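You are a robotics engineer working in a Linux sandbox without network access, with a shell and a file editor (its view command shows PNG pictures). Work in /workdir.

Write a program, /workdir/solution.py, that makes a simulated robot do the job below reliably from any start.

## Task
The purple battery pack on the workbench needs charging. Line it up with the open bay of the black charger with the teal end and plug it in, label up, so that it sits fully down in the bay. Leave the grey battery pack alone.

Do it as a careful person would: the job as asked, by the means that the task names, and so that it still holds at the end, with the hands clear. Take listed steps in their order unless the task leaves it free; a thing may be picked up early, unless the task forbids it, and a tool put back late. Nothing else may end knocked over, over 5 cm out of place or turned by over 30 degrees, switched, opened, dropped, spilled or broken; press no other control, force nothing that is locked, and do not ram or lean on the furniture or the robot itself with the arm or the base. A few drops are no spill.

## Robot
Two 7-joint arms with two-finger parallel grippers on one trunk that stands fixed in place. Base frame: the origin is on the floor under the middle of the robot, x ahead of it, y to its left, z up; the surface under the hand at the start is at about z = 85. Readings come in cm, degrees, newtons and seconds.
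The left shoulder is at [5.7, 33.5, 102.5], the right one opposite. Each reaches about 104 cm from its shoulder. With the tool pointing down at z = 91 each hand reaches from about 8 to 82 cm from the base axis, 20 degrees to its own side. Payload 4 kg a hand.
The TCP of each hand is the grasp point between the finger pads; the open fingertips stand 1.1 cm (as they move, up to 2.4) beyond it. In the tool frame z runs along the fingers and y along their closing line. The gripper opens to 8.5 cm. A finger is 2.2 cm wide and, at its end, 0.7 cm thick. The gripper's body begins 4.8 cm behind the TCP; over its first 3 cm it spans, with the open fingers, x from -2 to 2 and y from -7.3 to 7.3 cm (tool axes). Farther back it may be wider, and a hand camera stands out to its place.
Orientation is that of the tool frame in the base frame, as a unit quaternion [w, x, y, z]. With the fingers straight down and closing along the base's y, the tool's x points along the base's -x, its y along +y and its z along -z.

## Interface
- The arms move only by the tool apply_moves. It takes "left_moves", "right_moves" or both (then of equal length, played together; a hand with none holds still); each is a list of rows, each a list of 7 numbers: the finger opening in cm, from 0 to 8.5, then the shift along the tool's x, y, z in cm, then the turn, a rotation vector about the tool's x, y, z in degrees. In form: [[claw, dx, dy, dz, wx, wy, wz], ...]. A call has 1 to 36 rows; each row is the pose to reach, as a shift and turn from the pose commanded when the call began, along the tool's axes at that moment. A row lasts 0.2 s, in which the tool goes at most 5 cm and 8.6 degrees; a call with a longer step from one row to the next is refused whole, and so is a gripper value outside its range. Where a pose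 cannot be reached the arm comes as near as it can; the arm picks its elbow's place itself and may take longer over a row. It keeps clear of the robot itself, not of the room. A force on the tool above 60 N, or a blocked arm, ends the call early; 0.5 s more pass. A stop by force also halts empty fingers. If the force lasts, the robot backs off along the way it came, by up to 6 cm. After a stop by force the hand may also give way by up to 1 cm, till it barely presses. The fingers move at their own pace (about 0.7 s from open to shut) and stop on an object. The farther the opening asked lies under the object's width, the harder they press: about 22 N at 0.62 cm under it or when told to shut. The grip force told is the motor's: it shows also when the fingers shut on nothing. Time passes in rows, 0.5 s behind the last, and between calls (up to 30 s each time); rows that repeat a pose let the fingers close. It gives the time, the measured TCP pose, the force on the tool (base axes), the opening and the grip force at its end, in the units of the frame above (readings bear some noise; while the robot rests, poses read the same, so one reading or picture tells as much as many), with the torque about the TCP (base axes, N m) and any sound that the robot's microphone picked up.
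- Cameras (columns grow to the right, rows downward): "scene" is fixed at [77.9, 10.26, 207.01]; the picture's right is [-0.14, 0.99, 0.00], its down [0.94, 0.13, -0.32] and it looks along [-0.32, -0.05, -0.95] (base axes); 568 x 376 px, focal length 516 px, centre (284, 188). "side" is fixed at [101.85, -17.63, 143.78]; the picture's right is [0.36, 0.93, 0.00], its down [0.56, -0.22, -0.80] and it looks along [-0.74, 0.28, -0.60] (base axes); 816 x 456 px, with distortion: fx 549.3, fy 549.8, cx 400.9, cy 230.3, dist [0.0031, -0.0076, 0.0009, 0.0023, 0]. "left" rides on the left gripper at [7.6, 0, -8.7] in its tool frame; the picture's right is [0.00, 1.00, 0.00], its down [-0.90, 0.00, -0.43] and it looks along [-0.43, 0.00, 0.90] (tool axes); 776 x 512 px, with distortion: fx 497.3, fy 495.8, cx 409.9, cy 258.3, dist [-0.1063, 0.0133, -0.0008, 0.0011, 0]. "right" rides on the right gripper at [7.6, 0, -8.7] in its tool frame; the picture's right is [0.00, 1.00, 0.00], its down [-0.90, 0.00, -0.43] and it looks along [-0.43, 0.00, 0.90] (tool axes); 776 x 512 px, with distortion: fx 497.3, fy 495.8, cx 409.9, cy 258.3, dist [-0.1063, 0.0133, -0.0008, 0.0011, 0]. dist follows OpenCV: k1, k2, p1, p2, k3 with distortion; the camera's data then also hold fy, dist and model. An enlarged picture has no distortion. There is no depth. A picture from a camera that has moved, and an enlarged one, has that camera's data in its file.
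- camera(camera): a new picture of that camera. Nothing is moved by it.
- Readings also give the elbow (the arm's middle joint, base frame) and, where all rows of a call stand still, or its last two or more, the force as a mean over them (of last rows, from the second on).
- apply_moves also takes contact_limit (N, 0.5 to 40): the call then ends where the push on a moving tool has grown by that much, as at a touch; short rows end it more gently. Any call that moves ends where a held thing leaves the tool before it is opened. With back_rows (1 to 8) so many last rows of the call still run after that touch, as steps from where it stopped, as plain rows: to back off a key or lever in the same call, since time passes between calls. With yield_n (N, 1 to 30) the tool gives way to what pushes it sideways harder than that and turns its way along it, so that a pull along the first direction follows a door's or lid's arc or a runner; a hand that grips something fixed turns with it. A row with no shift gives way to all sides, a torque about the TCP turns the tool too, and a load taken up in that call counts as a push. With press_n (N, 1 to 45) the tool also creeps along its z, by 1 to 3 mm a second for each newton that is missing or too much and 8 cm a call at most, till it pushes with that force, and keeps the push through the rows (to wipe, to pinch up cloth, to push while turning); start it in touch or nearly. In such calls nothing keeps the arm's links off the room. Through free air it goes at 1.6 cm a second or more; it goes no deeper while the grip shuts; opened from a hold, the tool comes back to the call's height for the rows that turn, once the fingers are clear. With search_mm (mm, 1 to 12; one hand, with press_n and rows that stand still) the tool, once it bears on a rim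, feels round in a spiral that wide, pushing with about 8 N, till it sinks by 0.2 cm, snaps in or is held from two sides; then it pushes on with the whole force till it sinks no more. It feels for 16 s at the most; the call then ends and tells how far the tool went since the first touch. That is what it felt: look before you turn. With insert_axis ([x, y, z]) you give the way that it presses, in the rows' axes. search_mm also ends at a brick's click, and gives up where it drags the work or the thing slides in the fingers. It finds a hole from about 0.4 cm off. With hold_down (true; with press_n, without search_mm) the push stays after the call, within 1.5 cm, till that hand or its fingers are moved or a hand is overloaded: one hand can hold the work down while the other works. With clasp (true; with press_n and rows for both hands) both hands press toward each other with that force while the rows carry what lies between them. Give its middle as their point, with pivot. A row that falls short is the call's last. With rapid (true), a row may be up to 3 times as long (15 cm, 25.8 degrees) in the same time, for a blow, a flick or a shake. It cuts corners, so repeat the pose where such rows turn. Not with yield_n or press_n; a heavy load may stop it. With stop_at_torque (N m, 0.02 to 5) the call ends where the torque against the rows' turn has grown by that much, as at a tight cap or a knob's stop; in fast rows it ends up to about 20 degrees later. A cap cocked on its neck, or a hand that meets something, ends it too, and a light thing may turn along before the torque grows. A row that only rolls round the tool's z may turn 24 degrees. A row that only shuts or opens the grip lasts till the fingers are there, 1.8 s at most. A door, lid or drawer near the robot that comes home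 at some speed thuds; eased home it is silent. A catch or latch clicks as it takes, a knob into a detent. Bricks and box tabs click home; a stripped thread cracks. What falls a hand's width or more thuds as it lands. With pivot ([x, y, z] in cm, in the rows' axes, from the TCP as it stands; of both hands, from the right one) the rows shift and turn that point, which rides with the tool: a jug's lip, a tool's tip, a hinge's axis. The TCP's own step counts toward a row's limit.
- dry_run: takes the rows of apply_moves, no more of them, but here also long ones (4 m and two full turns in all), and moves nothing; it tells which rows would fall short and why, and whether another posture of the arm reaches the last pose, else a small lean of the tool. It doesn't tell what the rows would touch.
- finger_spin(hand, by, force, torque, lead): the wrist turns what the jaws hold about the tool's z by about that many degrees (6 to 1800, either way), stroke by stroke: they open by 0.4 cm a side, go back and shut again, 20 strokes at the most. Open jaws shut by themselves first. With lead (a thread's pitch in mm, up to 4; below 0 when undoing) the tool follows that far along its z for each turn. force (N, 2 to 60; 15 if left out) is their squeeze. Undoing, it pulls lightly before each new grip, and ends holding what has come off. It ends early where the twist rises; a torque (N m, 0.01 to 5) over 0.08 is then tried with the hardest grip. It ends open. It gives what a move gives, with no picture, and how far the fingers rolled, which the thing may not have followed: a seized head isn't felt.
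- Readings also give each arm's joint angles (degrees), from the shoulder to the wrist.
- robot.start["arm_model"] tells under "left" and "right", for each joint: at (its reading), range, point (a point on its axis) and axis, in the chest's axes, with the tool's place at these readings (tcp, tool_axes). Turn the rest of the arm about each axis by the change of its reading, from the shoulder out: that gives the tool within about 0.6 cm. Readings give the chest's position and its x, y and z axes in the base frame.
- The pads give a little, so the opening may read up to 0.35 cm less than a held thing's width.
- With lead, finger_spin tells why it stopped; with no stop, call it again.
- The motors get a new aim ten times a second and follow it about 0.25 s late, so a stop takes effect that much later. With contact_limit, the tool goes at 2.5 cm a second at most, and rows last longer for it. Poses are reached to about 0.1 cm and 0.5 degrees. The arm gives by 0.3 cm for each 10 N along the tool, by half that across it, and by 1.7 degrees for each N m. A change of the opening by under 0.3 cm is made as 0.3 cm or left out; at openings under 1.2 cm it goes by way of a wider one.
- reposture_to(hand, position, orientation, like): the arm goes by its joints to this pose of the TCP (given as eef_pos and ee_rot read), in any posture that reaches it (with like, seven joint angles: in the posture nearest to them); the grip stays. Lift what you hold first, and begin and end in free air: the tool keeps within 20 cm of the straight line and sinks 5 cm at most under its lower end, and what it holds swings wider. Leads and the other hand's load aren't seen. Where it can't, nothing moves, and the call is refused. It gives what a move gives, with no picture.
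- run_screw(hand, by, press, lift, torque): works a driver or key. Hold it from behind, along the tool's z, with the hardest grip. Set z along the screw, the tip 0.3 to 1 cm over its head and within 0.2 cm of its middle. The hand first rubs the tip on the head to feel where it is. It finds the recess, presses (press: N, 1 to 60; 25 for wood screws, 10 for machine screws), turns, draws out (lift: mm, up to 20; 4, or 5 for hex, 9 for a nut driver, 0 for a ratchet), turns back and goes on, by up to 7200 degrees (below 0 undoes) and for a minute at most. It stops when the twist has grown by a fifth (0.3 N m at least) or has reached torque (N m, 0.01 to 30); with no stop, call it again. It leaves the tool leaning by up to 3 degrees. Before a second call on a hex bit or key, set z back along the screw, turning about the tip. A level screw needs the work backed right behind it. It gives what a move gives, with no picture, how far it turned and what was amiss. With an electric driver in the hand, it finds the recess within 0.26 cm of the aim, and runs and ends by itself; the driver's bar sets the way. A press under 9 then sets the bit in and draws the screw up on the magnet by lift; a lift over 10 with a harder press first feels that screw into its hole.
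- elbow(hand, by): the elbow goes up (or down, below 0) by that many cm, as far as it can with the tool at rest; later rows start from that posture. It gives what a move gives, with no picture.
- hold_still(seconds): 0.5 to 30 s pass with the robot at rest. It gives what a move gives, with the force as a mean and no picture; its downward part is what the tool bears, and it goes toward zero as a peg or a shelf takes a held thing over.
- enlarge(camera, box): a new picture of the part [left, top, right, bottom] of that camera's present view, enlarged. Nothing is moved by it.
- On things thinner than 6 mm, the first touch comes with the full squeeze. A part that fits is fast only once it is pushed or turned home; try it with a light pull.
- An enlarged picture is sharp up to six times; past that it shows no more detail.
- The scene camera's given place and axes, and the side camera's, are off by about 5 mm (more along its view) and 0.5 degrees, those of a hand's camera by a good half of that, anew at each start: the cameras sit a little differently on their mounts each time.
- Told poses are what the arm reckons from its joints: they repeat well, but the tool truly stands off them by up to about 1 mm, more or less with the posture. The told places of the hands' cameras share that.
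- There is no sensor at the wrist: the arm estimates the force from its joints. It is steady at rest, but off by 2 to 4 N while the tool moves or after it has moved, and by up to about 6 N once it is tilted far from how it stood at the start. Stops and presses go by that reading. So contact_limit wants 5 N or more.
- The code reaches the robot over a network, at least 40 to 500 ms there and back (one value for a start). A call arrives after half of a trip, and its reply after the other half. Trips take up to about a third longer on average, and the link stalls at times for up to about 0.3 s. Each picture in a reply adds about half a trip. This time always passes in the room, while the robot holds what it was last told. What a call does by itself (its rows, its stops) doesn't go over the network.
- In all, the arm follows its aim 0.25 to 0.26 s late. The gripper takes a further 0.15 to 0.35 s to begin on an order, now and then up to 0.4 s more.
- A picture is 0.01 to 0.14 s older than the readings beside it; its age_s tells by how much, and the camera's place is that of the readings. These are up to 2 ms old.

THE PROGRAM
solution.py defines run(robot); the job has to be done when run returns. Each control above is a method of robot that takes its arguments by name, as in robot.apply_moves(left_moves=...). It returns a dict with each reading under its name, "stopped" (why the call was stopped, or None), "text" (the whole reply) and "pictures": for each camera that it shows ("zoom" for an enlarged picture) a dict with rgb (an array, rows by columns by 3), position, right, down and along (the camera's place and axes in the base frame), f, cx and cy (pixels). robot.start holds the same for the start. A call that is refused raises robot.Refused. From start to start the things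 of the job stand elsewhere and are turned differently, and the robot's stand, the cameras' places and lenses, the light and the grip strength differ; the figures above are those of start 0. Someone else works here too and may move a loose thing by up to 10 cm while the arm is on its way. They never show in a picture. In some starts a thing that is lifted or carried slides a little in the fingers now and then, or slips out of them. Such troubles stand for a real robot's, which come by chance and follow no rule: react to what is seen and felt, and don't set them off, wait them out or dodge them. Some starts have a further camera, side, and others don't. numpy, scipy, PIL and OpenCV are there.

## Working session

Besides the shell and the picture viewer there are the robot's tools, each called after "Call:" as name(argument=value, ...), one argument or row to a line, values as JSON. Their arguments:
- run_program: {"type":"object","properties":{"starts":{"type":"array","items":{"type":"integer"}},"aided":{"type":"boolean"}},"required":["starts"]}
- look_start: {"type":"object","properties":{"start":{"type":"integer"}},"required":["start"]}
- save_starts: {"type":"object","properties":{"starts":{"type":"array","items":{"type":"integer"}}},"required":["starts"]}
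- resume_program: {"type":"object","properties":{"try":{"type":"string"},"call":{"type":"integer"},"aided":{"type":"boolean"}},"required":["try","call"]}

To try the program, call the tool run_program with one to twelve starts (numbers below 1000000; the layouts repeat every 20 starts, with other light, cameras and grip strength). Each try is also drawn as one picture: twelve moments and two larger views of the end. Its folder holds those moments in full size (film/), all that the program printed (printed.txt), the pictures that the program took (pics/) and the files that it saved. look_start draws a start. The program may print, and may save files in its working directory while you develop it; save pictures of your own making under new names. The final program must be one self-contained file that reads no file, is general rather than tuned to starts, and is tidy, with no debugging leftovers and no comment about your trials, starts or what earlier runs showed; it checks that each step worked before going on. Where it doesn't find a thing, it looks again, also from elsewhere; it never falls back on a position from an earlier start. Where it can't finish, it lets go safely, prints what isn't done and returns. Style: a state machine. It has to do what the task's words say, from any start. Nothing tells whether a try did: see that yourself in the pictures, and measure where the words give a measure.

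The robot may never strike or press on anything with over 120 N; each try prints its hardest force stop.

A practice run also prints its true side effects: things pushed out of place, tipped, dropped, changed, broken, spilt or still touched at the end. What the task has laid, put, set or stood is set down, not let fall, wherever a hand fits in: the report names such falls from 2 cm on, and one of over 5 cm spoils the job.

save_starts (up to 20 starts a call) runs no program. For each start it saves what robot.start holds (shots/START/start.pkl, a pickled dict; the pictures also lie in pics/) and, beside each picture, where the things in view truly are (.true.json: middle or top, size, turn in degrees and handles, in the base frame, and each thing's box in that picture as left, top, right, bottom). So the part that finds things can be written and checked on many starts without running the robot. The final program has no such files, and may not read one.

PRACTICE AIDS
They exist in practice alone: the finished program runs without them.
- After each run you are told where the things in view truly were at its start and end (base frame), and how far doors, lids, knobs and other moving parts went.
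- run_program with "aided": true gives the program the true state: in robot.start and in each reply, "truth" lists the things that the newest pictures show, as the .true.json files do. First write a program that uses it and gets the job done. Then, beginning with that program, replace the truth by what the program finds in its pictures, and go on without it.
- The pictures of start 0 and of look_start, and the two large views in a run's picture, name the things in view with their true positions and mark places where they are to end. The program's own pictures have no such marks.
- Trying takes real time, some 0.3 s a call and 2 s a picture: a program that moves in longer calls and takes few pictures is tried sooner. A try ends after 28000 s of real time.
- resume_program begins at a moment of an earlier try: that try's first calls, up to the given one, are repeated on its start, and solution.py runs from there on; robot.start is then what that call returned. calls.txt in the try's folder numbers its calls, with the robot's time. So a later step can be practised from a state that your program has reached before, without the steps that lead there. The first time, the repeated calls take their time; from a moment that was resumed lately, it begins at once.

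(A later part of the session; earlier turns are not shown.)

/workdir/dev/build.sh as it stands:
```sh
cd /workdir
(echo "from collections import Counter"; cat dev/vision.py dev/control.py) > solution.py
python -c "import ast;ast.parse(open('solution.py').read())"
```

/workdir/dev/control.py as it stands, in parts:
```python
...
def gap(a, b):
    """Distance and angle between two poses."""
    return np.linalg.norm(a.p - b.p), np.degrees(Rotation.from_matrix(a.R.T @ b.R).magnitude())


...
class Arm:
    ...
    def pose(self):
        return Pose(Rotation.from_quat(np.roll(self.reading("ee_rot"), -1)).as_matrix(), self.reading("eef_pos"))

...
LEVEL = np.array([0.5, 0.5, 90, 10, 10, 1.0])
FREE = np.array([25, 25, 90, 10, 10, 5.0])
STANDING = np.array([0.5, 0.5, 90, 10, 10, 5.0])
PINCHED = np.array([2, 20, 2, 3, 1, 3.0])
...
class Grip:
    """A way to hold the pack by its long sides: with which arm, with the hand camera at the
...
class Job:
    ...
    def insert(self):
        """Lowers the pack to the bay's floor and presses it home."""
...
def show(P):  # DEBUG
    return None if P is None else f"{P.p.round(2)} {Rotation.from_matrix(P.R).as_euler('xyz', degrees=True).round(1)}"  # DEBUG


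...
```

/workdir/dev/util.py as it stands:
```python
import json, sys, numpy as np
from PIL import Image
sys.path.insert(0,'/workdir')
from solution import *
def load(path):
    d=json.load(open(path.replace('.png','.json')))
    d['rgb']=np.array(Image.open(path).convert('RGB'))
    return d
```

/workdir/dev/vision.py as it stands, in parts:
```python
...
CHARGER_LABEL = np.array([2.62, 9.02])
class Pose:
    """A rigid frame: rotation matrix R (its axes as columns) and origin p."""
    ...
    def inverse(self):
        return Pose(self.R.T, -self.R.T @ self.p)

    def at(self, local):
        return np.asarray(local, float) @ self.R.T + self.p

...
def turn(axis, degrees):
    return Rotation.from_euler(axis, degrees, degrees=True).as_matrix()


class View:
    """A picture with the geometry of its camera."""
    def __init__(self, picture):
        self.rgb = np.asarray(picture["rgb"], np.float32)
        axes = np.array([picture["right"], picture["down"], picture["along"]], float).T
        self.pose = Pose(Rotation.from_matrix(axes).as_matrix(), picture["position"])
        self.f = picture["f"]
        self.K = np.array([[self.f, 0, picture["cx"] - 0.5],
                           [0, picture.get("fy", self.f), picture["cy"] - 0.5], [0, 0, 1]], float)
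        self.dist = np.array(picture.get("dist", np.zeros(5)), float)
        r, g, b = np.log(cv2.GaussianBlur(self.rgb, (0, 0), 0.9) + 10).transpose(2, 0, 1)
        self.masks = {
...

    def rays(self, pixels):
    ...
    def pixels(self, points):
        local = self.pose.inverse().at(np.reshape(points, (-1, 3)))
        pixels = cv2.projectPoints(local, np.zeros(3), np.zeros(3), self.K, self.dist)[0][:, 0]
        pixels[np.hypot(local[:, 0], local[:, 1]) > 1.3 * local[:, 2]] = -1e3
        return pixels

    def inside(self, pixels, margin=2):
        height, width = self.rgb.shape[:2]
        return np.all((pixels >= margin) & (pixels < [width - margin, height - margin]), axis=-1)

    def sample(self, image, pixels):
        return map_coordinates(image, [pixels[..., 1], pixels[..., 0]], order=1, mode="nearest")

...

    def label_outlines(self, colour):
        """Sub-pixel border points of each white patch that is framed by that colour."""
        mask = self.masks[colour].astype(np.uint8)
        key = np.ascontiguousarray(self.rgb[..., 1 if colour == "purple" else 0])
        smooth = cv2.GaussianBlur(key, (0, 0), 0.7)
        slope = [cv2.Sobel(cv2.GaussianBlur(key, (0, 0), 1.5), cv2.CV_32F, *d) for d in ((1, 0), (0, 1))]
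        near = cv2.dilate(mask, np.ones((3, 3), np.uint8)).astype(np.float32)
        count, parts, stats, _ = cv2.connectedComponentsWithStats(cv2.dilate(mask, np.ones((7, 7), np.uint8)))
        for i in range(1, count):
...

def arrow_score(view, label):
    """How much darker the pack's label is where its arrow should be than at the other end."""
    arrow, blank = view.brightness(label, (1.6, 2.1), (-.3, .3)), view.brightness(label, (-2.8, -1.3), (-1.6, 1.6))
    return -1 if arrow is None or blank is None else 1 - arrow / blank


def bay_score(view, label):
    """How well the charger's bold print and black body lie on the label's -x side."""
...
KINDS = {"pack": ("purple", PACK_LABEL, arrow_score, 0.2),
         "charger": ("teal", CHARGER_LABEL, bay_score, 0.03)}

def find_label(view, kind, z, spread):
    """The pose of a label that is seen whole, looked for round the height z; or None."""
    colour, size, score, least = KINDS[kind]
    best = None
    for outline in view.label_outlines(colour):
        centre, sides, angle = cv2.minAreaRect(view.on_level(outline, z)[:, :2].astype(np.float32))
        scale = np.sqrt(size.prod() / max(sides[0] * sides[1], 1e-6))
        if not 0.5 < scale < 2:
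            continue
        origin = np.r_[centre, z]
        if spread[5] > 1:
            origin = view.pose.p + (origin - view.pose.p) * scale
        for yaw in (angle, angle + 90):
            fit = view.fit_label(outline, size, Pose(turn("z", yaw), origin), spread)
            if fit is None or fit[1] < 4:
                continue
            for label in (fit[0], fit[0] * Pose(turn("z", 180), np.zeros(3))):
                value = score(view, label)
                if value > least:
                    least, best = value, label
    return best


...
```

```bash
cd /workdir && grep -n "camera" runs/007_start111/calls.txt | sed -n 1,11p | cut -c1-80; for s in 106 107; do cut -c1-150 runs/007_start$s/debug.txt | grep -B3 -A3 -m1 "held None"; done; ls runs/007_start106/pics/*.png runs/007_start107/pics/*.png | sed 's/.*pics.//' | tr '\n' ' '
```

```text
5:5 7.9 s camera
8:8 13.8 s camera
13:13 29.6 s camera
15:15 31.3 s camera
17:17 34.5 s camera
19:19 36.8 s camera
21:21 39.2 s camera
23:23 40.9 s camera
26:26 51.6 s camera
27:27 52.2 s camera
37:37 81.7 s camera
    held [61.73  0.53 97.7 ] [-4.000e-01  1.000e-01 -1.783e+02] in grip [ 0.01  0.48 -0.08] [-0.5  0.1  0. ]
    75.2 left [47.54, -3.02, 96.63] 0.2 6.6 [2.1, -0.5, -5.0] [14.7, 48.2, -58.5, 68.7, 40.0, 83.4, 112.0] None []
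State: align
    held None in grip None
    held None in grip None
    78.8 left [47.55, -3.01, 96.63] 0.2 6.6 [2.1, -0.4, -5.0] [14.7, 48.2, -58.5, 68.7, 40.0, 83.4, 111.9] None []
State: put_back
    held [58.49 -0.79 97.68] [-1.000e-01  2.000e-01 -1.525e+02] in grip [-0.04  0.18 -0.07] [-0.2  0.2  0.3]
    38.2 right [43.38, 1.91, 96.61] 0.2 6.6 [1.4, -1.4, -4.3] [16.6, 39.4, -48.5, 78.3, 29.5, 75.1, 114.3] None []
State: align
    held None in grip None
    held None in grip None
    40.0 right [43.41, 1.9, 96.59] 0.2 6.6 [1.2, -1.4, -4.3] [16.5, 39.5, -48.5, 78.3, 29.5, 75.1, 114.3] None []
State: put_back
000_left.png 000_right.png 000_scene.png 000_side.png 006_scene.png 010_left.png 016_left.png 018_left.png 021_left.png 023_left.png 031_left.png 035_left.png 037_left.png 040_left.png 042_left.png 045_left.png 048_left.png 049_left.png 064_left.png 069_left.png 074_left.png 077_left.png 079_left.png 081_left.png 084_left.png 087_left.png 088_left.png 100_left.png 105_left.png 111_left.png 113_left.png 115_left.png 117_left.png 120_left.png 122_left.png 124_left.png 127_left.png 132_left.png 134_left.png 000_left.png 000_right.png 000_scene.png 000_side.png 006_scene.png 010_right.png 015_right.png 018_right.png 020_right.png 022_right.png 025_right.png 027_right.png 030_right.png 031_right.png 043_right.png 048_right.png 053_right.png 056_right.png 058_right.png 065_right.png 069_right.png 071_right.png 073_right.png 076_right.png 078_right.png 081_right.png 082_right.png 093_right.png 099_right.png 104_right.png 106_right.png 109_right.png 116_right.png 119_right.png 121_right.png 124_right.png 130_right.png 134_right.png 136_right.png 138_right.png 140_right.png 143_right.png 145_right.png 146_right.png 157_right.png 161_right.png 166_right.png 168_right.png 170_right.png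 172_right.png 175_right.png 177_right.png 178_right.png 188_right.png 193_right.png 198_right.png 200_right.png 202_right.png 204_right.png 206_right.png 209_right.png 210_right.png 212_right.png 214_right.png 219_right.png 221_right.png 
```

```bash
cd /workdir && cat > dev/ov.py <<'E'
import sys; sys.path.insert(0,'/workdir/dev')
from util import *
ims=[]
for p in sys.argv[1:]:
    d=load(p); v=View(d); img=d['rgb'].copy()
    for c,col in (('purple',[120,0,0]),('teal',[0,0,120])):
        m=v.masks[c]; img[m]=(img[m]*0.5+col).astype(np.uint8)
        for o in v.label_outlines(c):
            for q in o: cv2.circle(img,tuple(int(x) for x in q),1,(0,255,0),-1)
    both=np.hstack([d['rgb'],img]); ims.append(cv2.resize(both,(1240,int(both.shape[0]*1240/both.shape[1])),interpolation=cv2.INTER_AREA))
Image.fromarray(np.vstack(ims)).save('/tmp/m.png')
E
ls runs/007_start111/pics/*.png | sed -n 12,15p; python dev/ov.py runs/007_start106/pics/048_left.png runs/007_start107/pics/030_right.png $(ls runs/007_start111/pics/*.png | sed -n 13p)
```

```text
runs/007_start111/pics/029_right.png
runs/007_start111/pics/034_right.png
runs/007_start111/pics/035_right.png
runs/007_start111/pics/049_right.png
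```

View /tmp/m.png

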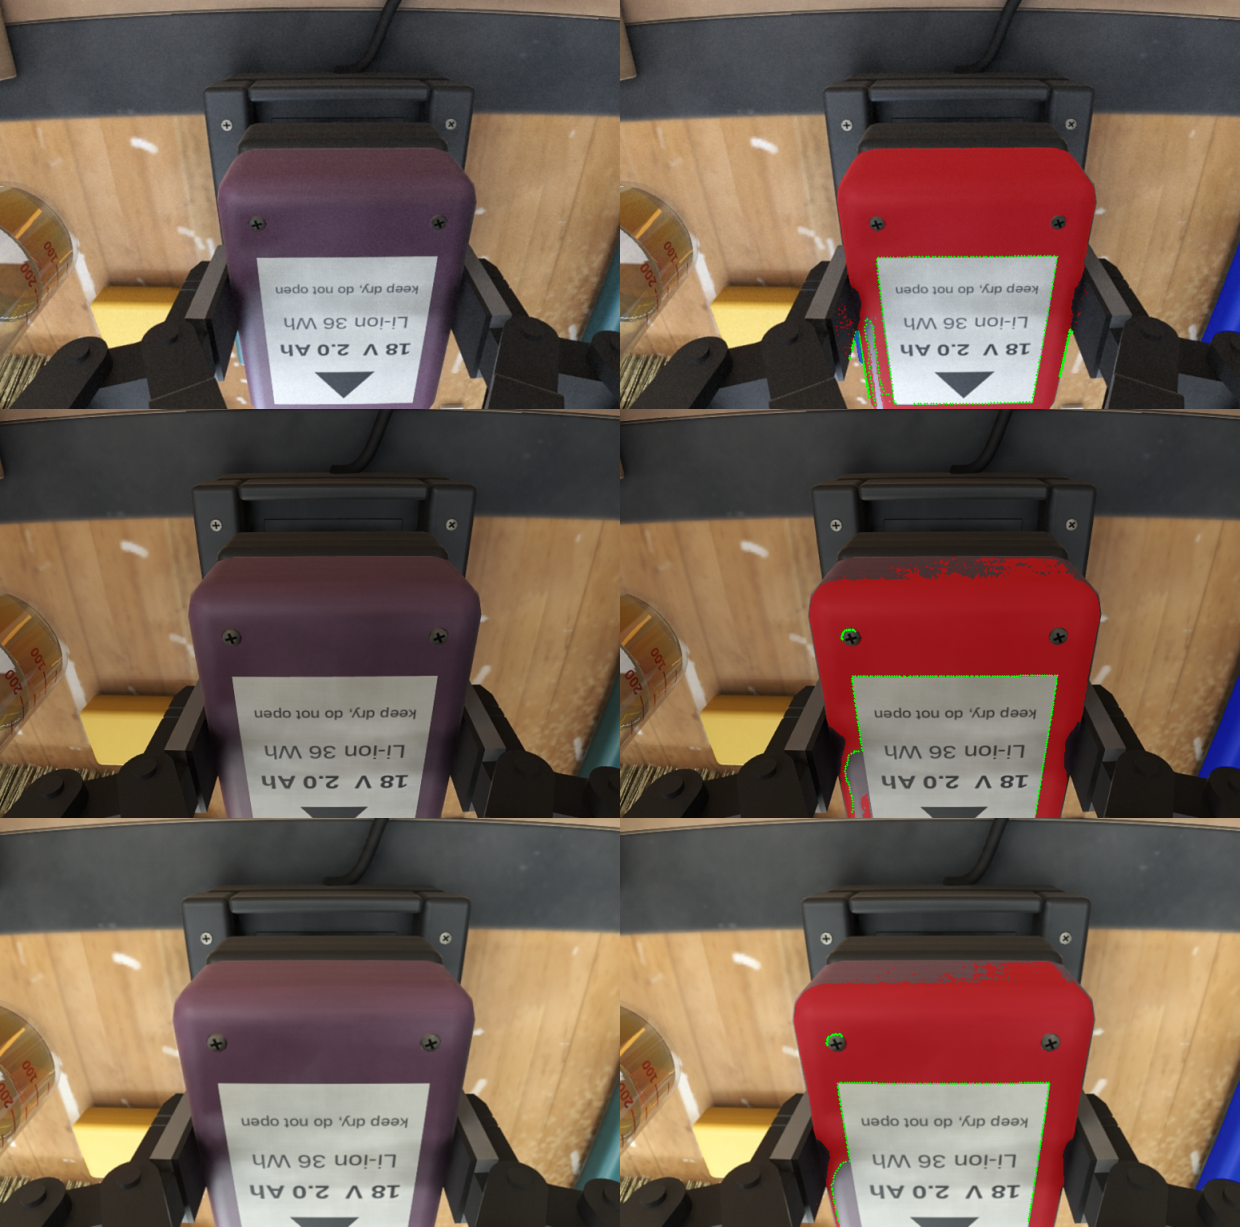

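```bash
cd /workdir && cp dev/vision.py dev/vision_old.py && python - <<'E'
s=open('dev/vision.py').read()
a=s.index('    def label_outlines(self, colour):')
b=s.index('def arrow_score')
new='''    def patches(self, colour):
        """The convex outline of each patch of that colour, the largest first."""
        mask = self.masks[colour]
        count, parts, stats, _ = cv2.connectedComponentsWithStats(cv2.dilate(mask, np.ones((7, 7), np.uint8)))
        for i in 1 + np.argsort(-stats[1:, cv2.CC_STAT_AREA]):
            if stats[i, cv2.CC_STAT_AREA] > 200:
                yield cv2.convexHull(cv2.findNonZero(mask * (parts == i)))

    def label_borders(self, colour):
        """For each patch of that colour, the sub-pixel points inside it where the colour steps
        up to white, and the directions of those steps."""
        key = np.ascontiguousarray(self.rgb[..., 1 if colour == "purple" else 0])
        smooth = cv2.GaussianBlur(key, (0, 0), 0.9)
        ridges = cv2.Canny(smooth.astype(np.uint8), 20, 35, L2gradient=True)
        slope = [cv2.Sobel(cv2.GaussianBlur(key, (0, 0), 1.3), cv2.CV_32F, *d) for d in ((1, 0), (0, 1))]
        near = cv2.dilate(self.masks[colour], np.ones((3, 3), np.uint8)).astype(np.float32)
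        for outline in self.patches(colour):
            within = cv2.fillConvexPoly(np.zeros_like(key), outline, 1)
            reach = np.clip(np.sqrt(within.sum()) / 30, 2.2, 4.0)
            points = np.argwhere(ridges * within)[:, ::-1].astype(float)
            points = points[self.inside(points, 5)]
            inward = np.stack([self.sample(s, points) for s in slope], axis=1)
            inward /= np.linalg.norm(inward, axis=1, keepdims=True) + 1e-9
            steps = np.linspace(-reach, reach, 21)
            across = points[:, None] + steps[:, None] * inward[:, None]
            profile = self.sample(key, across)
            keep = ((self.sample(near, across[:, 0]) > 0.5) & (profile[:, -1] > 1.2 * profile[:, 0] + 10)
                    & (self.sample(within, points + 2 * reach * inward) > 0.5))
            if keep.sum() < 25:
                continue
            keep = np.flatnonzero(keep)[::1 + keep.sum() // 400]
            rise = np.diff(profile[keep], axis=1)
            weight = np.maximum(rise - 0.3 * rise.max(axis=1, keepdims=True), 0)
            offset = weight @ (steps[1:] + steps[:-1]) / 2 / weight.sum(axis=1)
            yield points[keep] + offset[:, None] * inward[keep], inward[keep]

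    def on_plane(self, rays, frame):
        """Where rays meet a frame's xy plane, and how many pixels a cm measures there."""
        eye, local = frame.inverse().at(self.pose.p), rays @ frame.R
        depth = -eye[2] / np.minimum(local[:, 2], -1e-3)
        return eye[:2] + depth[:, None] * local[:, :2], self.f / np.maximum(depth, 1)

    def flattened(self, border, frame):
        """Border points in a frame's xy plane, with the angles of their outward normals."""
        points, inward = border
        xy = self.on_plane(self.rays(points), frame)[0]
        tangent = self.on_plane(self.rays(points + inward[:, ::-1] * [1, -1]), frame)[0] - xy
        return xy, np.arctan2(-tangent[:, 0], tangent[:, 1])

    def fit_label(self, border, size, guess, spread):
        """Fits a rectangle to border points. spread: how far it may stray from the guess (degrees
        about and cm along the guess's axes). Gives its pose and the number of its edges seen."""
        rays, half = self.rays(border[0]), size / 2
        edge = np.round(self.flattened(border, guess)[1] / (np.pi / 2)).astype(int) % 4
        axis, sign, index = edge % 2, np.where(edge < 2, 1, -1), np.arange(len(edge))

        def pose_of(v):
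            return guess * Pose(Rotation.from_rotvec(v[:3], degrees=True).as_matrix(), v[3:])

        def misses(v):
            xy, scale = self.on_plane(rays, pose_of(v))
            return (sign * xy[index, axis] - half[axis]) * scale, xy[index, 1 - axis] / half[1 - axis]

        def residuals(v, softness):
            miss = misses(v)[0]
            return np.r_[softness * np.arcsinh(miss / softness) ** 1 * weight, v / spread]

        v, weight = np.zeros(6), np.full(len(edge), np.sqrt(40 / len(edge)))
        for softness in (3, 1, 0.5):
            v = least_squares(residuals, v, args=(softness,), method="lm", max_nfev=150).x
            miss, along = misses(v)
            weight = np.sqrt(40 / len(edge)) * (np.abs(miss) < 3 * softness + 2 * np.median(np.abs(miss))) * (np.abs(along) < 1.2)
        good = (np.abs(miss) < 1.3) & (np.abs(along) < 1)
        edges = sum(len(np.unique(np.floor(5 * along[good & (edge == e)]))) >= 5 for e in range(4))
        return pose_of(v), edges * (good.mean() > 0.4)


'''
s=s[:a]+new.replace(" ** 1 "," ")+s[b:]
a=s.index('def find_label')
s=s[:a]+'''def rough_labels(view, border, size, z, spread):
    """Level poses round the height z whose rectangle about matches the border points."""
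    xy, normals = view.flattened(border, Pose(np.eye(3), [0, 0, z]))
    yaw = np.angle(np.exp(4j * normals).sum()) / 4
    R = turn("z", np.degrees(yaw))
    edge = np.round((normals - yaw) / (np.pi / 2)).astype(int) % 4
    if np.bincount(edge, minlength=4).min() < 3:
        return
    high, low = np.reshape([np.median((xy @ R[:2, :2])[edge == e, e % 2]) for e in range(4)], (2, 2))
    if min(high - low) < 0.5:
        return
    scale = np.sqrt(size.prod() / np.prod(high - low))
    origin = R @ np.r_[(high + low) / 2, z]
    if spread[5] > 1:
        origin = view.pose.p + (origin - view.pose.p) * scale
    if 0.5 < scale < 2:
        yield Pose(R, origin)
        yield Pose(R @ turn("z", 90), origin)


def find_label(view, kind, z, spread):
    """The pose of a label that is seen whole, looked for round the height z; or None."""
    colour, size, score, least = KINDS[kind]
    best = None
    for border in view.label_borders(colour):
        for guess in rough_labels(view, border, size, z, spread):
            fit, edges = view.fit_label(border, size, guess, spread)
            for label in (fit, fit * Pose(turn("z", 180), np.zeros(3))) if edges == 4 else ():
                value = score(view, label)
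                if value > least:
                    least, best = value, label
    return best


def track_label(view, kind, guess, spread):
    """The pose of a label near a guess, from three of its edges or more; or None."""
    colour, size = KINDS[kind][:2]
    for border in view.label_borders(colour):
        label, edges = view.fit_label(border, size, guess, spread)
        if edges >= 3 and np.linalg.norm(label.p - guess.p) < 4:
            return label
    return None
'''
s=s.replace('''        self.masks = {
            "purple": ((r + b) / 2 - g > 0.075) & (b - g > 0.01) & (r - g > 0.02) & (r - b < 0.4) & (r + b > 7.4),
            "teal": (g - r > 0.13) & (b - g > -0.14) & (b - g < 0.22) & (g + b > 7.4)}
''','''        purple = ((r + b) / 2 - g > 0.075) & (b - g > 0.01) & (r - g > 0.02) & (r - b < 0.4) & (r + b > 7.4)
        teal = (g - r > 0.13) & (b - g > -0.14) & (b - g < 0.22) & (g + b > 7.4)
        self.masks = {"purple": purple.astype(np.uint8), "teal": teal.astype(np.uint8)}
''')
open('dev/vision.py','w').write(s)
E
sh dev/build.sh
cat > dev/regress.py <<'E'
import sys,glob,time; sys.path.insert(0,'/workdir/dev')
from util import *
import vision_old as old
from multiprocessing import Pool
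MOUNT=Pose(np.array([[0,1,0],[-0.9026,0,-0.4305],[-0.4305,0,0.9026]]).T,[7.6,0,-8.62])
def cmp(a,b):
    if a is None and b is None: return '-'
    if a is None: return 'LOST'
    if b is None: return 'new'
    d,an=gap(a,b)
    return 'ok' if d<(0.15 if a.p[2]>0 else 0) and an<1.5 else f'diff {d:.2f} {an:.1f}'
def one(p):
    d=load(p); v=View(d); o=old.View(d); out=[]; t=time.time()
    fixed='scene' in p or 'side' in p
    for kind,sp in (('pack',LEVEL if fixed else FREE),('charger',LEVEL if fixed else STANDING)):
        a=find_label(v,kind,90.4,sp)
        out.append(cmp(a,old.find_label(o,kind,90.4,sp)))
        if kind=='pack': pk=a
    if not fixed and pk is None and v.masks['purple'].mean()>0.08:
        g=v.pose*MOUNT.inverse()*Grip(type('A',(),{'name':''}),0,0).tool.inverse()
        a=track_label(v,'pack',g,PINCHED)
        out.append('T '+cmp(a,old.track_label(o,'pack',g,PINCHED)))
    return p,out
if __name__=='__main__':
    from collections import Counter
    ps=sorted(glob.glob('shots/*/pics/*scene.png')+glob.glob('shots/*/pics/*side.png'))
    for pat in sys.argv[1:]: ps+=sorted(glob.glob(pat))
    c=Counter()
    for p,out in Pool(8).map(one,ps):
        for i,x in enumerate(out): c[(i,'fixed' if 'scene' in p or 'side' in p else 'hand',x.split(' 0')[0][:6])]+=1
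        if any('LOST' in x or 'diff' in x or x=='T -' for x in out): print(p,out)
    print(sorted(c.items()))
E
nproc; time OMP_NUM_THREADS=1 python dev/regress.py 'runs/007_start10*/pics/*.png' | tail -70 | cut -c1-600
```

```text
2
runs/007_start107/pics/031_right.png ['-', '-', 'T -']
runs/007_start107/pics/043_right.png ['LOST', 'LOST']
runs/007_start107/pics/048_right.png ['LOST', 'LOST']
runs/007_start107/pics/053_right.png ['LOST', '-', 'T -']
runs/007_start107/pics/056_right.png ['-', '-', 'T LOST']
runs/007_start107/pics/058_right.png ['-', '-', 'T LOST']
runs/007_start107/pics/065_right.png ['LOST', 'LOST']
runs/007_start107/pics/069_right.png ['LOST', '-', 'T -']
runs/007_start107/pics/071_right.png ['-', '-', 'T LOST']
runs/007_start107/pics/073_right.png ['-', '-', 'T LOST']
runs/007_start107/pics/076_right.png ['-', '-', 'T LOST']
runs/007_start107/pics/078_right.png ['-', '-', 'T LOST']
runs/007_start107/pics/081_right.png ['-', '-', 'T -']
runs/007_start107/pics/082_right.png ['-', '-', 'T -']
runs/007_start107/pics/093_right.png ['LOST', 'LOST']
runs/007_start107/pics/099_right.png ['LOST', 'LOST']
runs/007_start107/pics/104_right.png ['LOST', '-', 'T -']
runs/007_start107/pics/106_right.png ['-', '-', 'T LOST']
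runs/007_start107/pics/109_right.png ['-', '-', 'T LOST']
runs/007_start107/pics/116_right.png ['LOST', 'LOST']
runs/007_start107/pics/119_right.png ['LOST', '-', 'T -']
runs/007_start107/pics/121_right.png ['-', '-', 'T LOST']
runs/007_start107/pics/124_right.png ['-', '-', 'T LOST']
runs/007_start107/pics/130_right.png ['LOST', 'LOST']
runs/007_start107/pics/134_right.png ['LOST', '-', 'T -']
runs/007_start107/pics/136_right.png ['-', '-', 'T LOST']
runs/007_start107/pics/138_right.png ['-', '-', 'T LOST']
runs/007_start107/pics/140_right.png ['-', '-', 'T LOST']
runs/007_start107/pics/143_right.png ['-', '-', 'T LOST']
runs/007_start107/pics/145_right.png ['-', '-', 'T -']
runs/007_start107/pics/146_right.png ['-', '-', 'T -']
runs/007_start107/pics/157_right.png ['LOST', 'LOST']
runs/007_start107/pics/161_right.png ['LOST', 'LOST']
runs/007_start107/pics/166_right.png ['LOST', '-', 'T -']
runs/007_start107/pics/168_right.png ['-', '-', 'T LOST']
runs/007_start107/pics/170_right.png ['-', '-', 'T LOST']
runs/007_start107/pics/172_right.png ['-', '-', 'T LOST']
runs/007_start107/pics/175_right.png ['-', '-', 'T LOST']
runs/007_start107/pics/177_right.png ['-', '-', 'T -']
runs/007_start107/pics/178_right.png ['-', '-', 'T -']
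runs/007_start107/pics/188_right.png ['LOST', 'LOST']
runs/007_start107/pics/193_right.png ['LOST', 'LOST']
runs/007_start107/pics/198_right.png ['LOST', '-', 'T -']
runs/007_start107/pics/200_right.png ['-', '-', 'T LOST']
runs/007_start107/pics/202_right.png ['-', '-', 'T LOST']
runs/007_start107/pics/204_right.png ['-', '-', 'T LOST']
runs/007_start107/pics/206_right.png ['-', '-', 'T LOST']
runs/007_start107/pics/209_right.png ['-', '-', 'T -']
runs/007_start107/pics/210_right.png ['-', '-', 'T LOST']
runs/007_start107/pics/212_right.png ['-', '-', 'T LOST']
runs/007_start107/pics/214_right.png ['-', '-', 'T LOST']
runs/007_start107/pics/219_right.png ['LOST', 'LOST']
runs/007_start107/pics/221_right.png ['-', 'LOST']
runs/007_start109/pics/000_right.png ['-', 'LOST']
runs/007_start109/pics/000_scene.png ['LOST', 'LOST']
runs/007_start109/pics/000_side.png ['LOST', 'LOST']
runs/007_start109/pics/006_scene.png ['LOST', 'LOST']
runs/007_start109/pics/010_right.png ['-', 'LOST']
runs/007_start109/pics/015_right.png ['LOST', '-']
runs/007_start109/pics/018_right.png ['LOST', '-']
runs/007_start109/pics/020_right.png ['-', '-', 'T LOST']
runs/007_start109/pics/023_right.png ['-', '-', 'T LOST']
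runs/007_start109/pics/025_right.png ['-', '-', 'T LOST']
runs/007_start109/pics/027_right.png ['-', '-', 'T LOST']
runs/007_start109/pics/030_right.png ['-', '-', 'T LOST']
runs/007_start109/pics/032_right.png ['-', '-', 'T LOST']
runs/007_start109/pics/034_right.png ['-', '-', 'T LOST']
runs/007_start109/pics/041_right.png ['LOST', '-']
runs/007_start109/pics/043_right.png ['LOST', 'LOST']
[((0, 'fixed', 'LOST'), 62), ((0, 'hand', '-'), 120), ((0, 'hand', 'LOST'), 55), ((1, 'fixed', 'LOST'), 62), ((1, 'hand', '-'), 128), ((1, 'hand', 'LOST'), 47), ((2, 'hand', 'T -'), 31), ((2, 'hand', 'T LOST'), 81)]
real	0m38.483s
user	1m10.451s
sys	0m5.178s
```

```bash
cd /workdir && sed -i 's/np.arctan2(-tangent\[:, 0\], tangent\[:, 1\])/np.arctan2(tangent[:, 0], -tangent[:, 1])/' dev/vision.py && sed -i 's/Pool(8)/Pool(2)/' dev/regress.py && sh dev/build.sh && time OMP_NUM_THREADS=1 python dev/regress.py 'runs/007_start10*/pics/*.png' | tail -30 | cut -c1-600
```

```text
runs/007_start107/pics/078_right.png ['-', '-', 'T LOST']
runs/007_start107/pics/099_right.png ['LOST', 'LOST']
runs/007_start107/pics/104_right.png ['LOST', '-', 'T -']
runs/007_start107/pics/106_right.png ['-', '-', 'T LOST']
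runs/007_start107/pics/109_right.png ['-', '-', 'T LOST']
runs/007_start107/pics/116_right.png ['LOST', 'ok']
runs/007_start107/pics/121_right.png ['-', '-', 'T LOST']
runs/007_start107/pics/124_right.png ['-', '-', 'T LOST']
runs/007_start107/pics/130_right.png ['LOST', 'ok']
runs/007_start107/pics/134_right.png ['LOST', '-', 'T -']
runs/007_start107/pics/136_right.png ['-', '-', 'T LOST']
runs/007_start107/pics/157_right.png ['LOST', 'ok']
runs/007_start107/pics/161_right.png ['LOST', 'LOST']
runs/007_start107/pics/168_right.png ['-', '-', 'T LOST']
runs/007_start107/pics/170_right.png ['-', '-', 'T LOST']
runs/007_start107/pics/175_right.png ['-', '-', 'T LOST']
runs/007_start107/pics/178_right.png ['-', '-', 'T -']
runs/007_start107/pics/188_right.png ['LOST', 'ok']
runs/007_start107/pics/193_right.png ['LOST', 'LOST']
runs/007_start107/pics/200_right.png ['-', '-', 'T LOST']
runs/007_start107/pics/210_right.png ['-', '-', 'T diff 1.02 2.3']
runs/007_start107/pics/212_right.png ['-', '-', 'T diff 0.99 3.1']
runs/007_start107/pics/214_right.png ['-', '-', 'T LOST']
runs/007_start107/pics/219_right.png ['diff 1.50 10.9', 'LOST']
runs/007_start109/pics/000_right.png ['-', 'LOST']
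runs/007_start109/pics/000_side.png ['diff 0.26 0.1', 'diff 0.18 0.1']
runs/007_start109/pics/010_right.png ['-', 'LOST']
runs/007_start109/pics/034_right.png ['-', '-', 'T LOST']
runs/007_start109/pics/043_right.png ['diff 2.53 10.6', 'LOST']
[((0, 'fixed', 'LOST'), 2), ((0, 'fixed', 'diff'), 8), ((0, 'fixed', 'ok'), 52), ((0, 'hand', '-'), 119), ((0, 'hand', 'LOST'), 24), ((0, 'hand', 'diff 1'), 5), ((0, 'hand', 'diff 2'), 2), ((0, 'hand', 'diff 6'), 1), ((0, 'hand', 'new'), 1), ((0, 'hand', 'ok'), 23), ((1, 'fixed', 'LOST'), 5), ((1, 'fixed', 'diff'), 6), ((1, 'fixed', 'ok'), 51), ((1, 'hand', '-'), 128), ((1, 'hand', 'LOST'), 36), ((1, 'hand', 'diff 2'), 2), ((1, 'hand', 'ok'), 9), ((2, 'hand', 'T -'), 7), ((2, 'hand', 'T LOST'), 33), ((2, 'hand', 'T diff'), 3), ((2, 'hand', 'T new'), 11), ((2, 'hand', 'T ok'), 43)]
real	0m40.114s
user	1m17.251s
sys	0m1.215s
```

```bash
cd /workdir && cat > dev/ov.py <<'E'
import sys; sys.path.insert(0,'/workdir/dev')
from util import *
ims=[]
for p in sys.argv[1:]:
    d=load(p); v=View(d); img=d['rgb'].copy()
    for c,col in (('purple',[80,0,0]),('teal',[0,0,80])):
        m=v.masks[c]>0; img[m]=(img[m]*0.6+col).astype(np.uint8)
        for o,n in v.label_borders(c):
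            for q,k in zip(o,n): cv2.line(img,tuple(int(round(x)) for x in q),tuple(int(round(x)) for x in q+4*k),(0,255,0),1)
    ims.append(cv2.resize(img,(620,409),interpolation=cv2.INTER_AREA))
if len(ims)%2: ims.append(ims[0]*0)
Image.fromarray(np.vstack([np.hstack(ims[i:i+2]) for i in range(0,len(ims),2)])).save('/tmp/m.png')
E
python dev/ov.py runs/007_start107/pics/{099,104,106,219}_right.png
```

```text
(no output)
```

View /tmp/m.png

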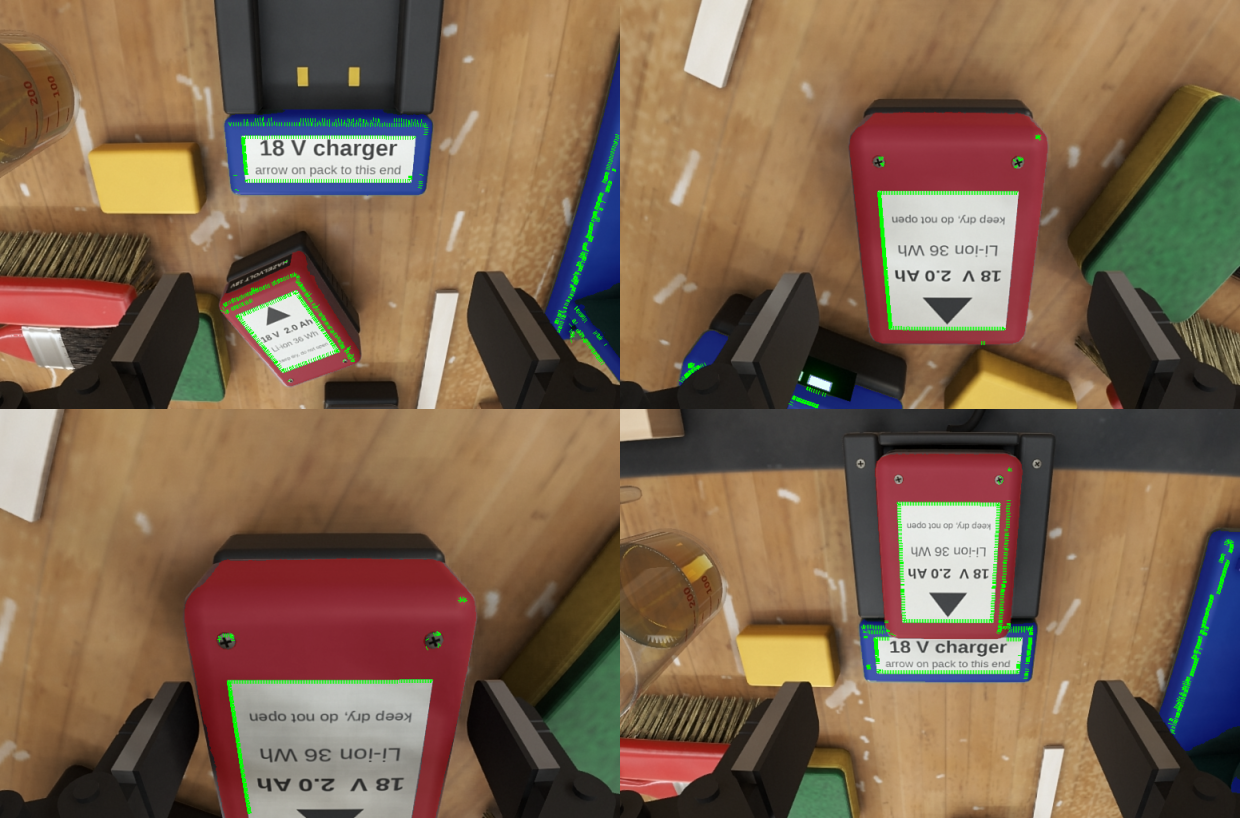

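```bash
cd /workdir && python - <<'E'
s=open('dev/vision.py').read()
s=s.replace('''            keep = ((self.sample(near, across[:, 0]) > 0.5) & (profile[:, -1] > 1.2 * profile[:, 0] + 10)
                    & (self.sample(within, points + 2 * reach * inward) > 0.5))
            if keep.sum() < 25:
                continue
            keep = np.flatnonzero(keep)[::1 + keep.sum() // 400]
''','''            keep = ((self.sample(near, across[:, 0]) > 0.5) & (self.sample(tint, across[:, -1]) < 0.6 * self.sample(tint, across[:, 0]))
                    & (profile[:, -1] > 1.2 * profile[:, 0] + 10) & (self.sample(within, points + 2 * reach * inward) > 0.5))
            if keep.sum() < 25:
                continue
''')
s=s.replace('''        near = cv2.dilate(self.masks[colour], np.ones((3, 3), np.uint8)).astype(np.float32)
''','''        near = cv2.dilate(self.masks[colour], np.ones((3, 3), np.uint8)).astype(np.float32)
        tint = self.tints[colour]
''')
s=s.replace('''        purple = ((r + b) / 2 - g > 0.075)''','''        self.tints = {"purple": (r + b) / 2 - g, "teal": g - r}
        purple = (self.tints["purple"] > 0.075)''').replace("teal = (g - r > 0.13)",'teal = (self.tints["teal"] > 0.13)')
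open('dev/vision.py','w').write(s)
E
sh dev/build.sh && time OMP_NUM_THREADS=1 python dev/regress.py 'runs/007_start10*/pics/*.png' | tail -60 | cut -c1-600
```

```text
shots/1/pics/000_side.png ['ok', 'LOST']
shots/12/pics/000_side.png ['diff 0.15 0.1', 'ok']
shots/16/pics/000_scene.png ['ok', 'diff 0.21 0.0']
shots/2/pics/000_side.png ['ok', 'LOST']
shots/6/pics/000_scene.png ['diff 0.21 0.1', 'ok']
runs/007_start101/pics/056_right.png ['ok', 'LOST']
runs/007_start102/pics/000_scene.png ['ok', 'LOST']
runs/007_start106/pics/132_left.png ['ok', 'LOST']
runs/007_start107/pics/219_right.png ['ok', 'LOST']
[((0, 'fixed', 'diff'), 2), ((0, 'fixed', 'ok'), 60), ((0, 'hand', '-'), 118), ((0, 'hand', 'new'), 2), ((0, 'hand', 'ok'), 55), ((1, 'fixed', 'LOST'), 3), ((1, 'fixed', 'diff'), 1), ((1, 'fixed', 'ok'), 58), ((1, 'hand', '-'), 127), ((1, 'hand', 'LOST'), 3), ((1, 'hand', 'new'), 1), ((1, 'hand', 'ok'), 44), ((2, 'hand', 'T new'), 11), ((2, 'hand', 'T ok'), 78)]
real	0m38.546s
user	1m7.229s
sys	0m6.086s
```

```bash
cd /workdir && cat > /tmp/t.py <<'E'
import sys; sys.path.insert(0,'/workdir/dev')
from util import *
ims=[]
for p in ['shots/1/pics/000_side.png','shots/2/pics/000_side.png','runs/007_start102/pics/000_scene.png']:
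    d=load(p); v=View(d)
    c=v.pixels([55.2,-3,90.5])[0].astype(int); h=70 if 'side' in p else 35; k=200//h*1
    k=400/(2*h)
    img=cv2.resize(d['rgb'][c[1]-h:c[1]+h,c[0]-h:c[0]+h],(400,400),interpolation=cv2.INTER_CUBIC)
    for b in v.label_borders('teal'):
        for q in b[0]: cv2.circle(img,tuple(((q-c+h+0.5)*k).astype(int).tolist()),1,(255,0,0),-1)
        for g in rough_labels(v,b,CHARGER_LABEL,90.4,LEVEL):
            f,e=v.fit_label(b,CHARGER_LABEL,g,LEVEL); print(p,len(b[0]),show(g),show(f),e,bay_score(v,f))
    ims.append(img)
Image.fromarray(np.hstack(ims)).save('/tmp/m.png')
E
python /tmp/t.py | cut -c1-200
```

```text
shots/1/pics/000_side.png 152 [56.18 -1.21 90.4 ] [0.  0.  1.2] [56.47 -3.16 90.79] [-0.   0.1 -0.1] 3 0.22432408
shots/1/pics/000_side.png 152 [56.18 -1.21 90.4 ] [ 0.   0.  91.2] [53.03 -0.31 90.4 ] [ 0.   0.  90.8] 0 0.14119443
shots/2/pics/000_side.png 138 [55.2  -1.05 90.4 ] [0.  0.  0.5] [55.69 -2.68 90.98] [-0.   0.2 -0.1] 3 0.2072956
shots/2/pics/000_side.png 138 [55.2  -1.05 90.4 ] [ 0.   0.  90.5] [52.07  0.14 90.42] [-0.  -0.  90.3] 0 0.073997855
```

View /tmp/m.png

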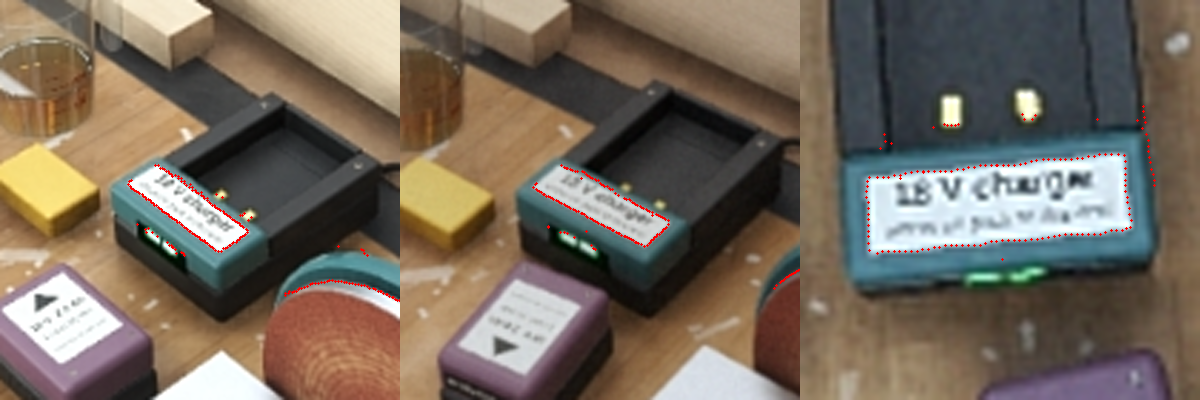

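```bash
cd /workdir && python - <<'E'
s=open('dev/vision.py').read()
s=s.replace('''            yield points[keep] + offset[:, None] * inward[keep], inward[keep]
''','''            border = np.stack([points[keep] + offset[:, None] * inward[keep], inward[keep]])
            yield border
            columns, rows = points[keep].astype(int).T
            marks = np.zeros_like(ridges)
            marks[rows, columns] = 1
            chains = cv2.connectedComponents(cv2.dilate(marks, np.ones((2, 2), np.uint8)))[1][rows, columns]
            for chain, length in enumerate(np.bincount(chains)):
                if 40 < length < 0.95 * len(chains):
                    yield border[:, chains == chain]
''')
s=s.replace(">= 5 for e in range(4))",">= 4 for e in range(4))")
open('dev/vision.py','w').write(s)
E
sh dev/build.sh && time OMP_NUM_THREADS=1 python dev/regress.py 'runs/007_start1*/pics/*.png' 'runs/004*/pics/*.png' 'runs/005*/pics/*.png' | tail -60 | cut -c1-600
```

```text
shots/1/pics/000_side.png ['ok', 'LOST']
shots/12/pics/000_side.png ['diff 0.15 0.1', 'ok']
shots/15/pics/000_side.png ['ok', 'diff 0.16 0.2']
shots/16/pics/000_scene.png ['ok', 'diff 0.21 0.0']
shots/2/pics/000_side.png ['ok', 'LOST']
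shots/6/pics/000_scene.png ['diff 0.21 0.1', 'ok']
runs/007_start101/pics/056_right.png ['ok', 'LOST']
runs/007_start106/pics/132_left.png ['ok', 'LOST']
runs/007_start107/pics/219_right.png ['ok', 'LOST']
runs/007_start114/pics/000_right.png ['diff 0.15 0.2', 'ok']
runs/007_start116/pics/000_right.png ['ok', 'LOST']
runs/007_start116/pics/000_scene.png ['diff 0.19 0.0', 'ok']
runs/007_start116/pics/006_scene.png ['diff 0.18 0.0', 'ok']
runs/004_start0/pics/112_left.png ['ok', 'LOST']
runs/004_start0/pics/114_left.png ['ok', 'LOST']
runs/004_start15/pics/000_left.png ['-', 'diff 0.21 0.1']
runs/004_start15/pics/000_side.png ['ok', 'diff 0.16 0.2']
runs/005_start114/pics/000_right.png ['diff 0.15 0.2', 'ok']
runs/005_start116/pics/000_right.png ['ok', 'LOST']
runs/005_start116/pics/000_scene.png ['diff 0.19 0.0', 'ok']
runs/005_start116/pics/006_scene.png ['diff 0.17 0.0', 'ok']
[((0, 'fixed', 'diff'), 6), ((0, 'fixed', 'ok'), 113), ((0, 'hand', '-'), 249), ((0, 'hand', 'diff'), 2), ((0, 'hand', 'new'), 6), ((0, 'hand', 'ok'), 194), ((1, 'fixed', 'LOST'), 2), ((1, 'fixed', 'diff'), 3), ((1, 'fixed', 'ok'), 114), ((1, 'hand', '-'), 295), ((1, 'hand', 'LOST'), 7), ((1, 'hand', 'diff'), 1), ((1, 'hand', 'new'), 10), ((1, 'hand', 'ok'), 138), ((2, 'hand', 'T new'), 35), ((2, 'hand', 'T ok'), 141)]
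real	1m46.636s
user	3m7.009s
sys	0m13.731s
```

```bash
cd /workdir && sed -i 's/>= 4 for e in range(4))/>= 3 for e in range(4))/' dev/vision.py && sh dev/build.sh && cat > /tmp/t.py <<'E'
import sys; sys.path.insert(0,'/workdir/dev')
from util import *
ims=[]
for n in ('scene','side'):
    d=load(f'shots/11/pics/000_{n}.png'); v=View(d); img=d['rgb'].copy()
    k=1.5 if n=='scene' else 1.0
    img=cv2.resize(img,None,fx=k,fy=k)
    for x,z,col in ((33.5,104,(255,0,0)),(33.5,107,(0,255,0)),(31,104,(0,0,255))):
        for y in range(-50,50,4):
            q=v.pixels([x,y,z])[0]*k
            cv2.circle(img,(int(q[0]),int(q[1])),2,col,-1)
    ims.append(img[:330,:816])
Image.fromarray(np.vstack(ims)).save('/tmp/m.png')
E
python /tmp/t.py; grep -m3 blocked runs/007_start111/debug.txt | cut -c1-400; grep -c blocked runs/007_start*/debug.txt; grep blocked runs/007_start111/debug.txt | cut -c1-125
```

```text
    57.7 right [56.8, -1.83, 96.98] 62.3 6.59 [0.2, 0.4, -4.6] [7.5, 69.4, -97.8, 56.3, 77.6, 107.6, 175.2] stopped in row 10 (right hand): the arm was blocked (upper arm on something outside); the commanded pose is now the measured one ['the right upper arm leant on something, up to 37 N', 'stops so far: 1']
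    138.1 right [57.14, -2.1, 96.85] 61.3 6.59 [1.7, 1.0, -4.6] [7.1, 69.5, -97.5, 55.3, 76.8, 107.4, 175.5] stopped in row 11 (right hand): the arm was blocked (upper arm on something outside); the commanded pose is now the measured one ['right hand out of reach, approached as far as the arm can: row 11 (row 11: joint 6, 7 at its end (1 is at the shoulder); short by 1.2 cm and 8.0 degrees)', 'the
    219.1 right [57.35, -2.35, 98.08] 61.8 6.59 [0.1, 2.0, -4.7] [7.2, 69.5, -100.6, 56.3, 80.3, 109.2, 175.1] stopped in row 11 (right hand): the arm was blocked (upper arm on something outside); the commanded pose is now the measured one ['right hand out of reach, approached as far as the arm can: row 11 (row 11: joint 6, 7 at its end (1 is at the shoulder); short by 1.2 cm and 7.0 degrees)', 't
runs/007_start101/debug.txt:0
runs/007_start102/debug.txt:0
runs/007_start104/debug.txt:0
runs/007_start105/debug.txt:0
runs/007_start106/debug.txt:2
runs/007_start107/debug.txt:0
runs/007_start109/debug.txt:0
runs/007_start111/debug.txt:12
runs/007_start114/debug.txt:0
runs/007_start116/debug.txt:0
    57.7 right [56.8, -1.83, 96.98] 62.3 6.59 [0.2, 0.4, -4.6] [7.5, 69.4, -97.8, 56.3, 77.6, 107.6, 175.2] stopped in row 10
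    138.1 right [57.14, -2.1, 96.85] 61.3 6.59 [1.7, 1.0, -4.6] [7.1, 69.5, -97.5, 55.3, 76.8, 107.4, 175.5] stopped in row 1
    219.1 right [57.35, -2.35, 98.08] 61.8 6.59 [0.1, 2.0, -4.7] [7.2, 69.5, -100.6, 56.3, 80.3, 109.2, 175.1] stopped in row
    299.0 right [57.09, -2.15, 96.86] 61.3 6.59 [1.1, 1.0, -5.7] [6.9, 69.5, -97.6, 56.0, 77.0, 107.2, 175.0] stopped in row 
    379.1 right [56.73, -1.84, 96.88] 62.5 6.59 [1.9, 0.1, -5.9] [7.5, 69.5, -97.9, 56.5, 77.7, 107.7, 175.3] stopped in row 
    459.1 right [57.15, -2.14, 97.37] 61.3 6.59 [-0.5, 3.6, -1.9] [7.6, 69.6, -99.0, 56.1, 79.3, 108.7, 174.8] stopped in row
    539.9 right [56.69, -1.78, 97.0] 62.5 6.59 [0.5, 1.0, -4.7] [7.3, 69.5, -98.3, 56.8, 77.8, 107.6, 175.1] stopped in row 1
    620.2 right [56.69, -1.87, 96.78] 62.2 6.59 [0.3, 0.8, -5.3] [7.4, 69.5, -97.7, 56.5, 77.3, 107.6, 175.1] stopped in row 
    700.1 right [56.78, -1.78, 97.08] 62.4 6.59 [-0.8, 0.8, -4.8] [7.6, 69.5, -98.4, 56.7, 78.4, 107.9, 175.0] stopped in row
    780.6 right [56.67, -1.77, 97.02] 62.4 6.59 [0.7, 0.1, -4.5] [7.5, 69.5, -98.0, 56.1, 77.4, 107.8, 175.5] stopped in row 
    861.6 right [57.05, -2.16, 97.71] 62.4 6.59 [1.0, 1.0, -4.8] [7.8, 69.6, -99.8, 56.3, 80.1, 109.3, 175.4] stopped in row 
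    943.0 right [57.39, -2.63, 97.53] 61.3 6.59 [1.1, -0.2, -4.3] [7.1, 69.6, -99.5, 56.2, 79.7, 108.9, 174.9] stopped in row
```

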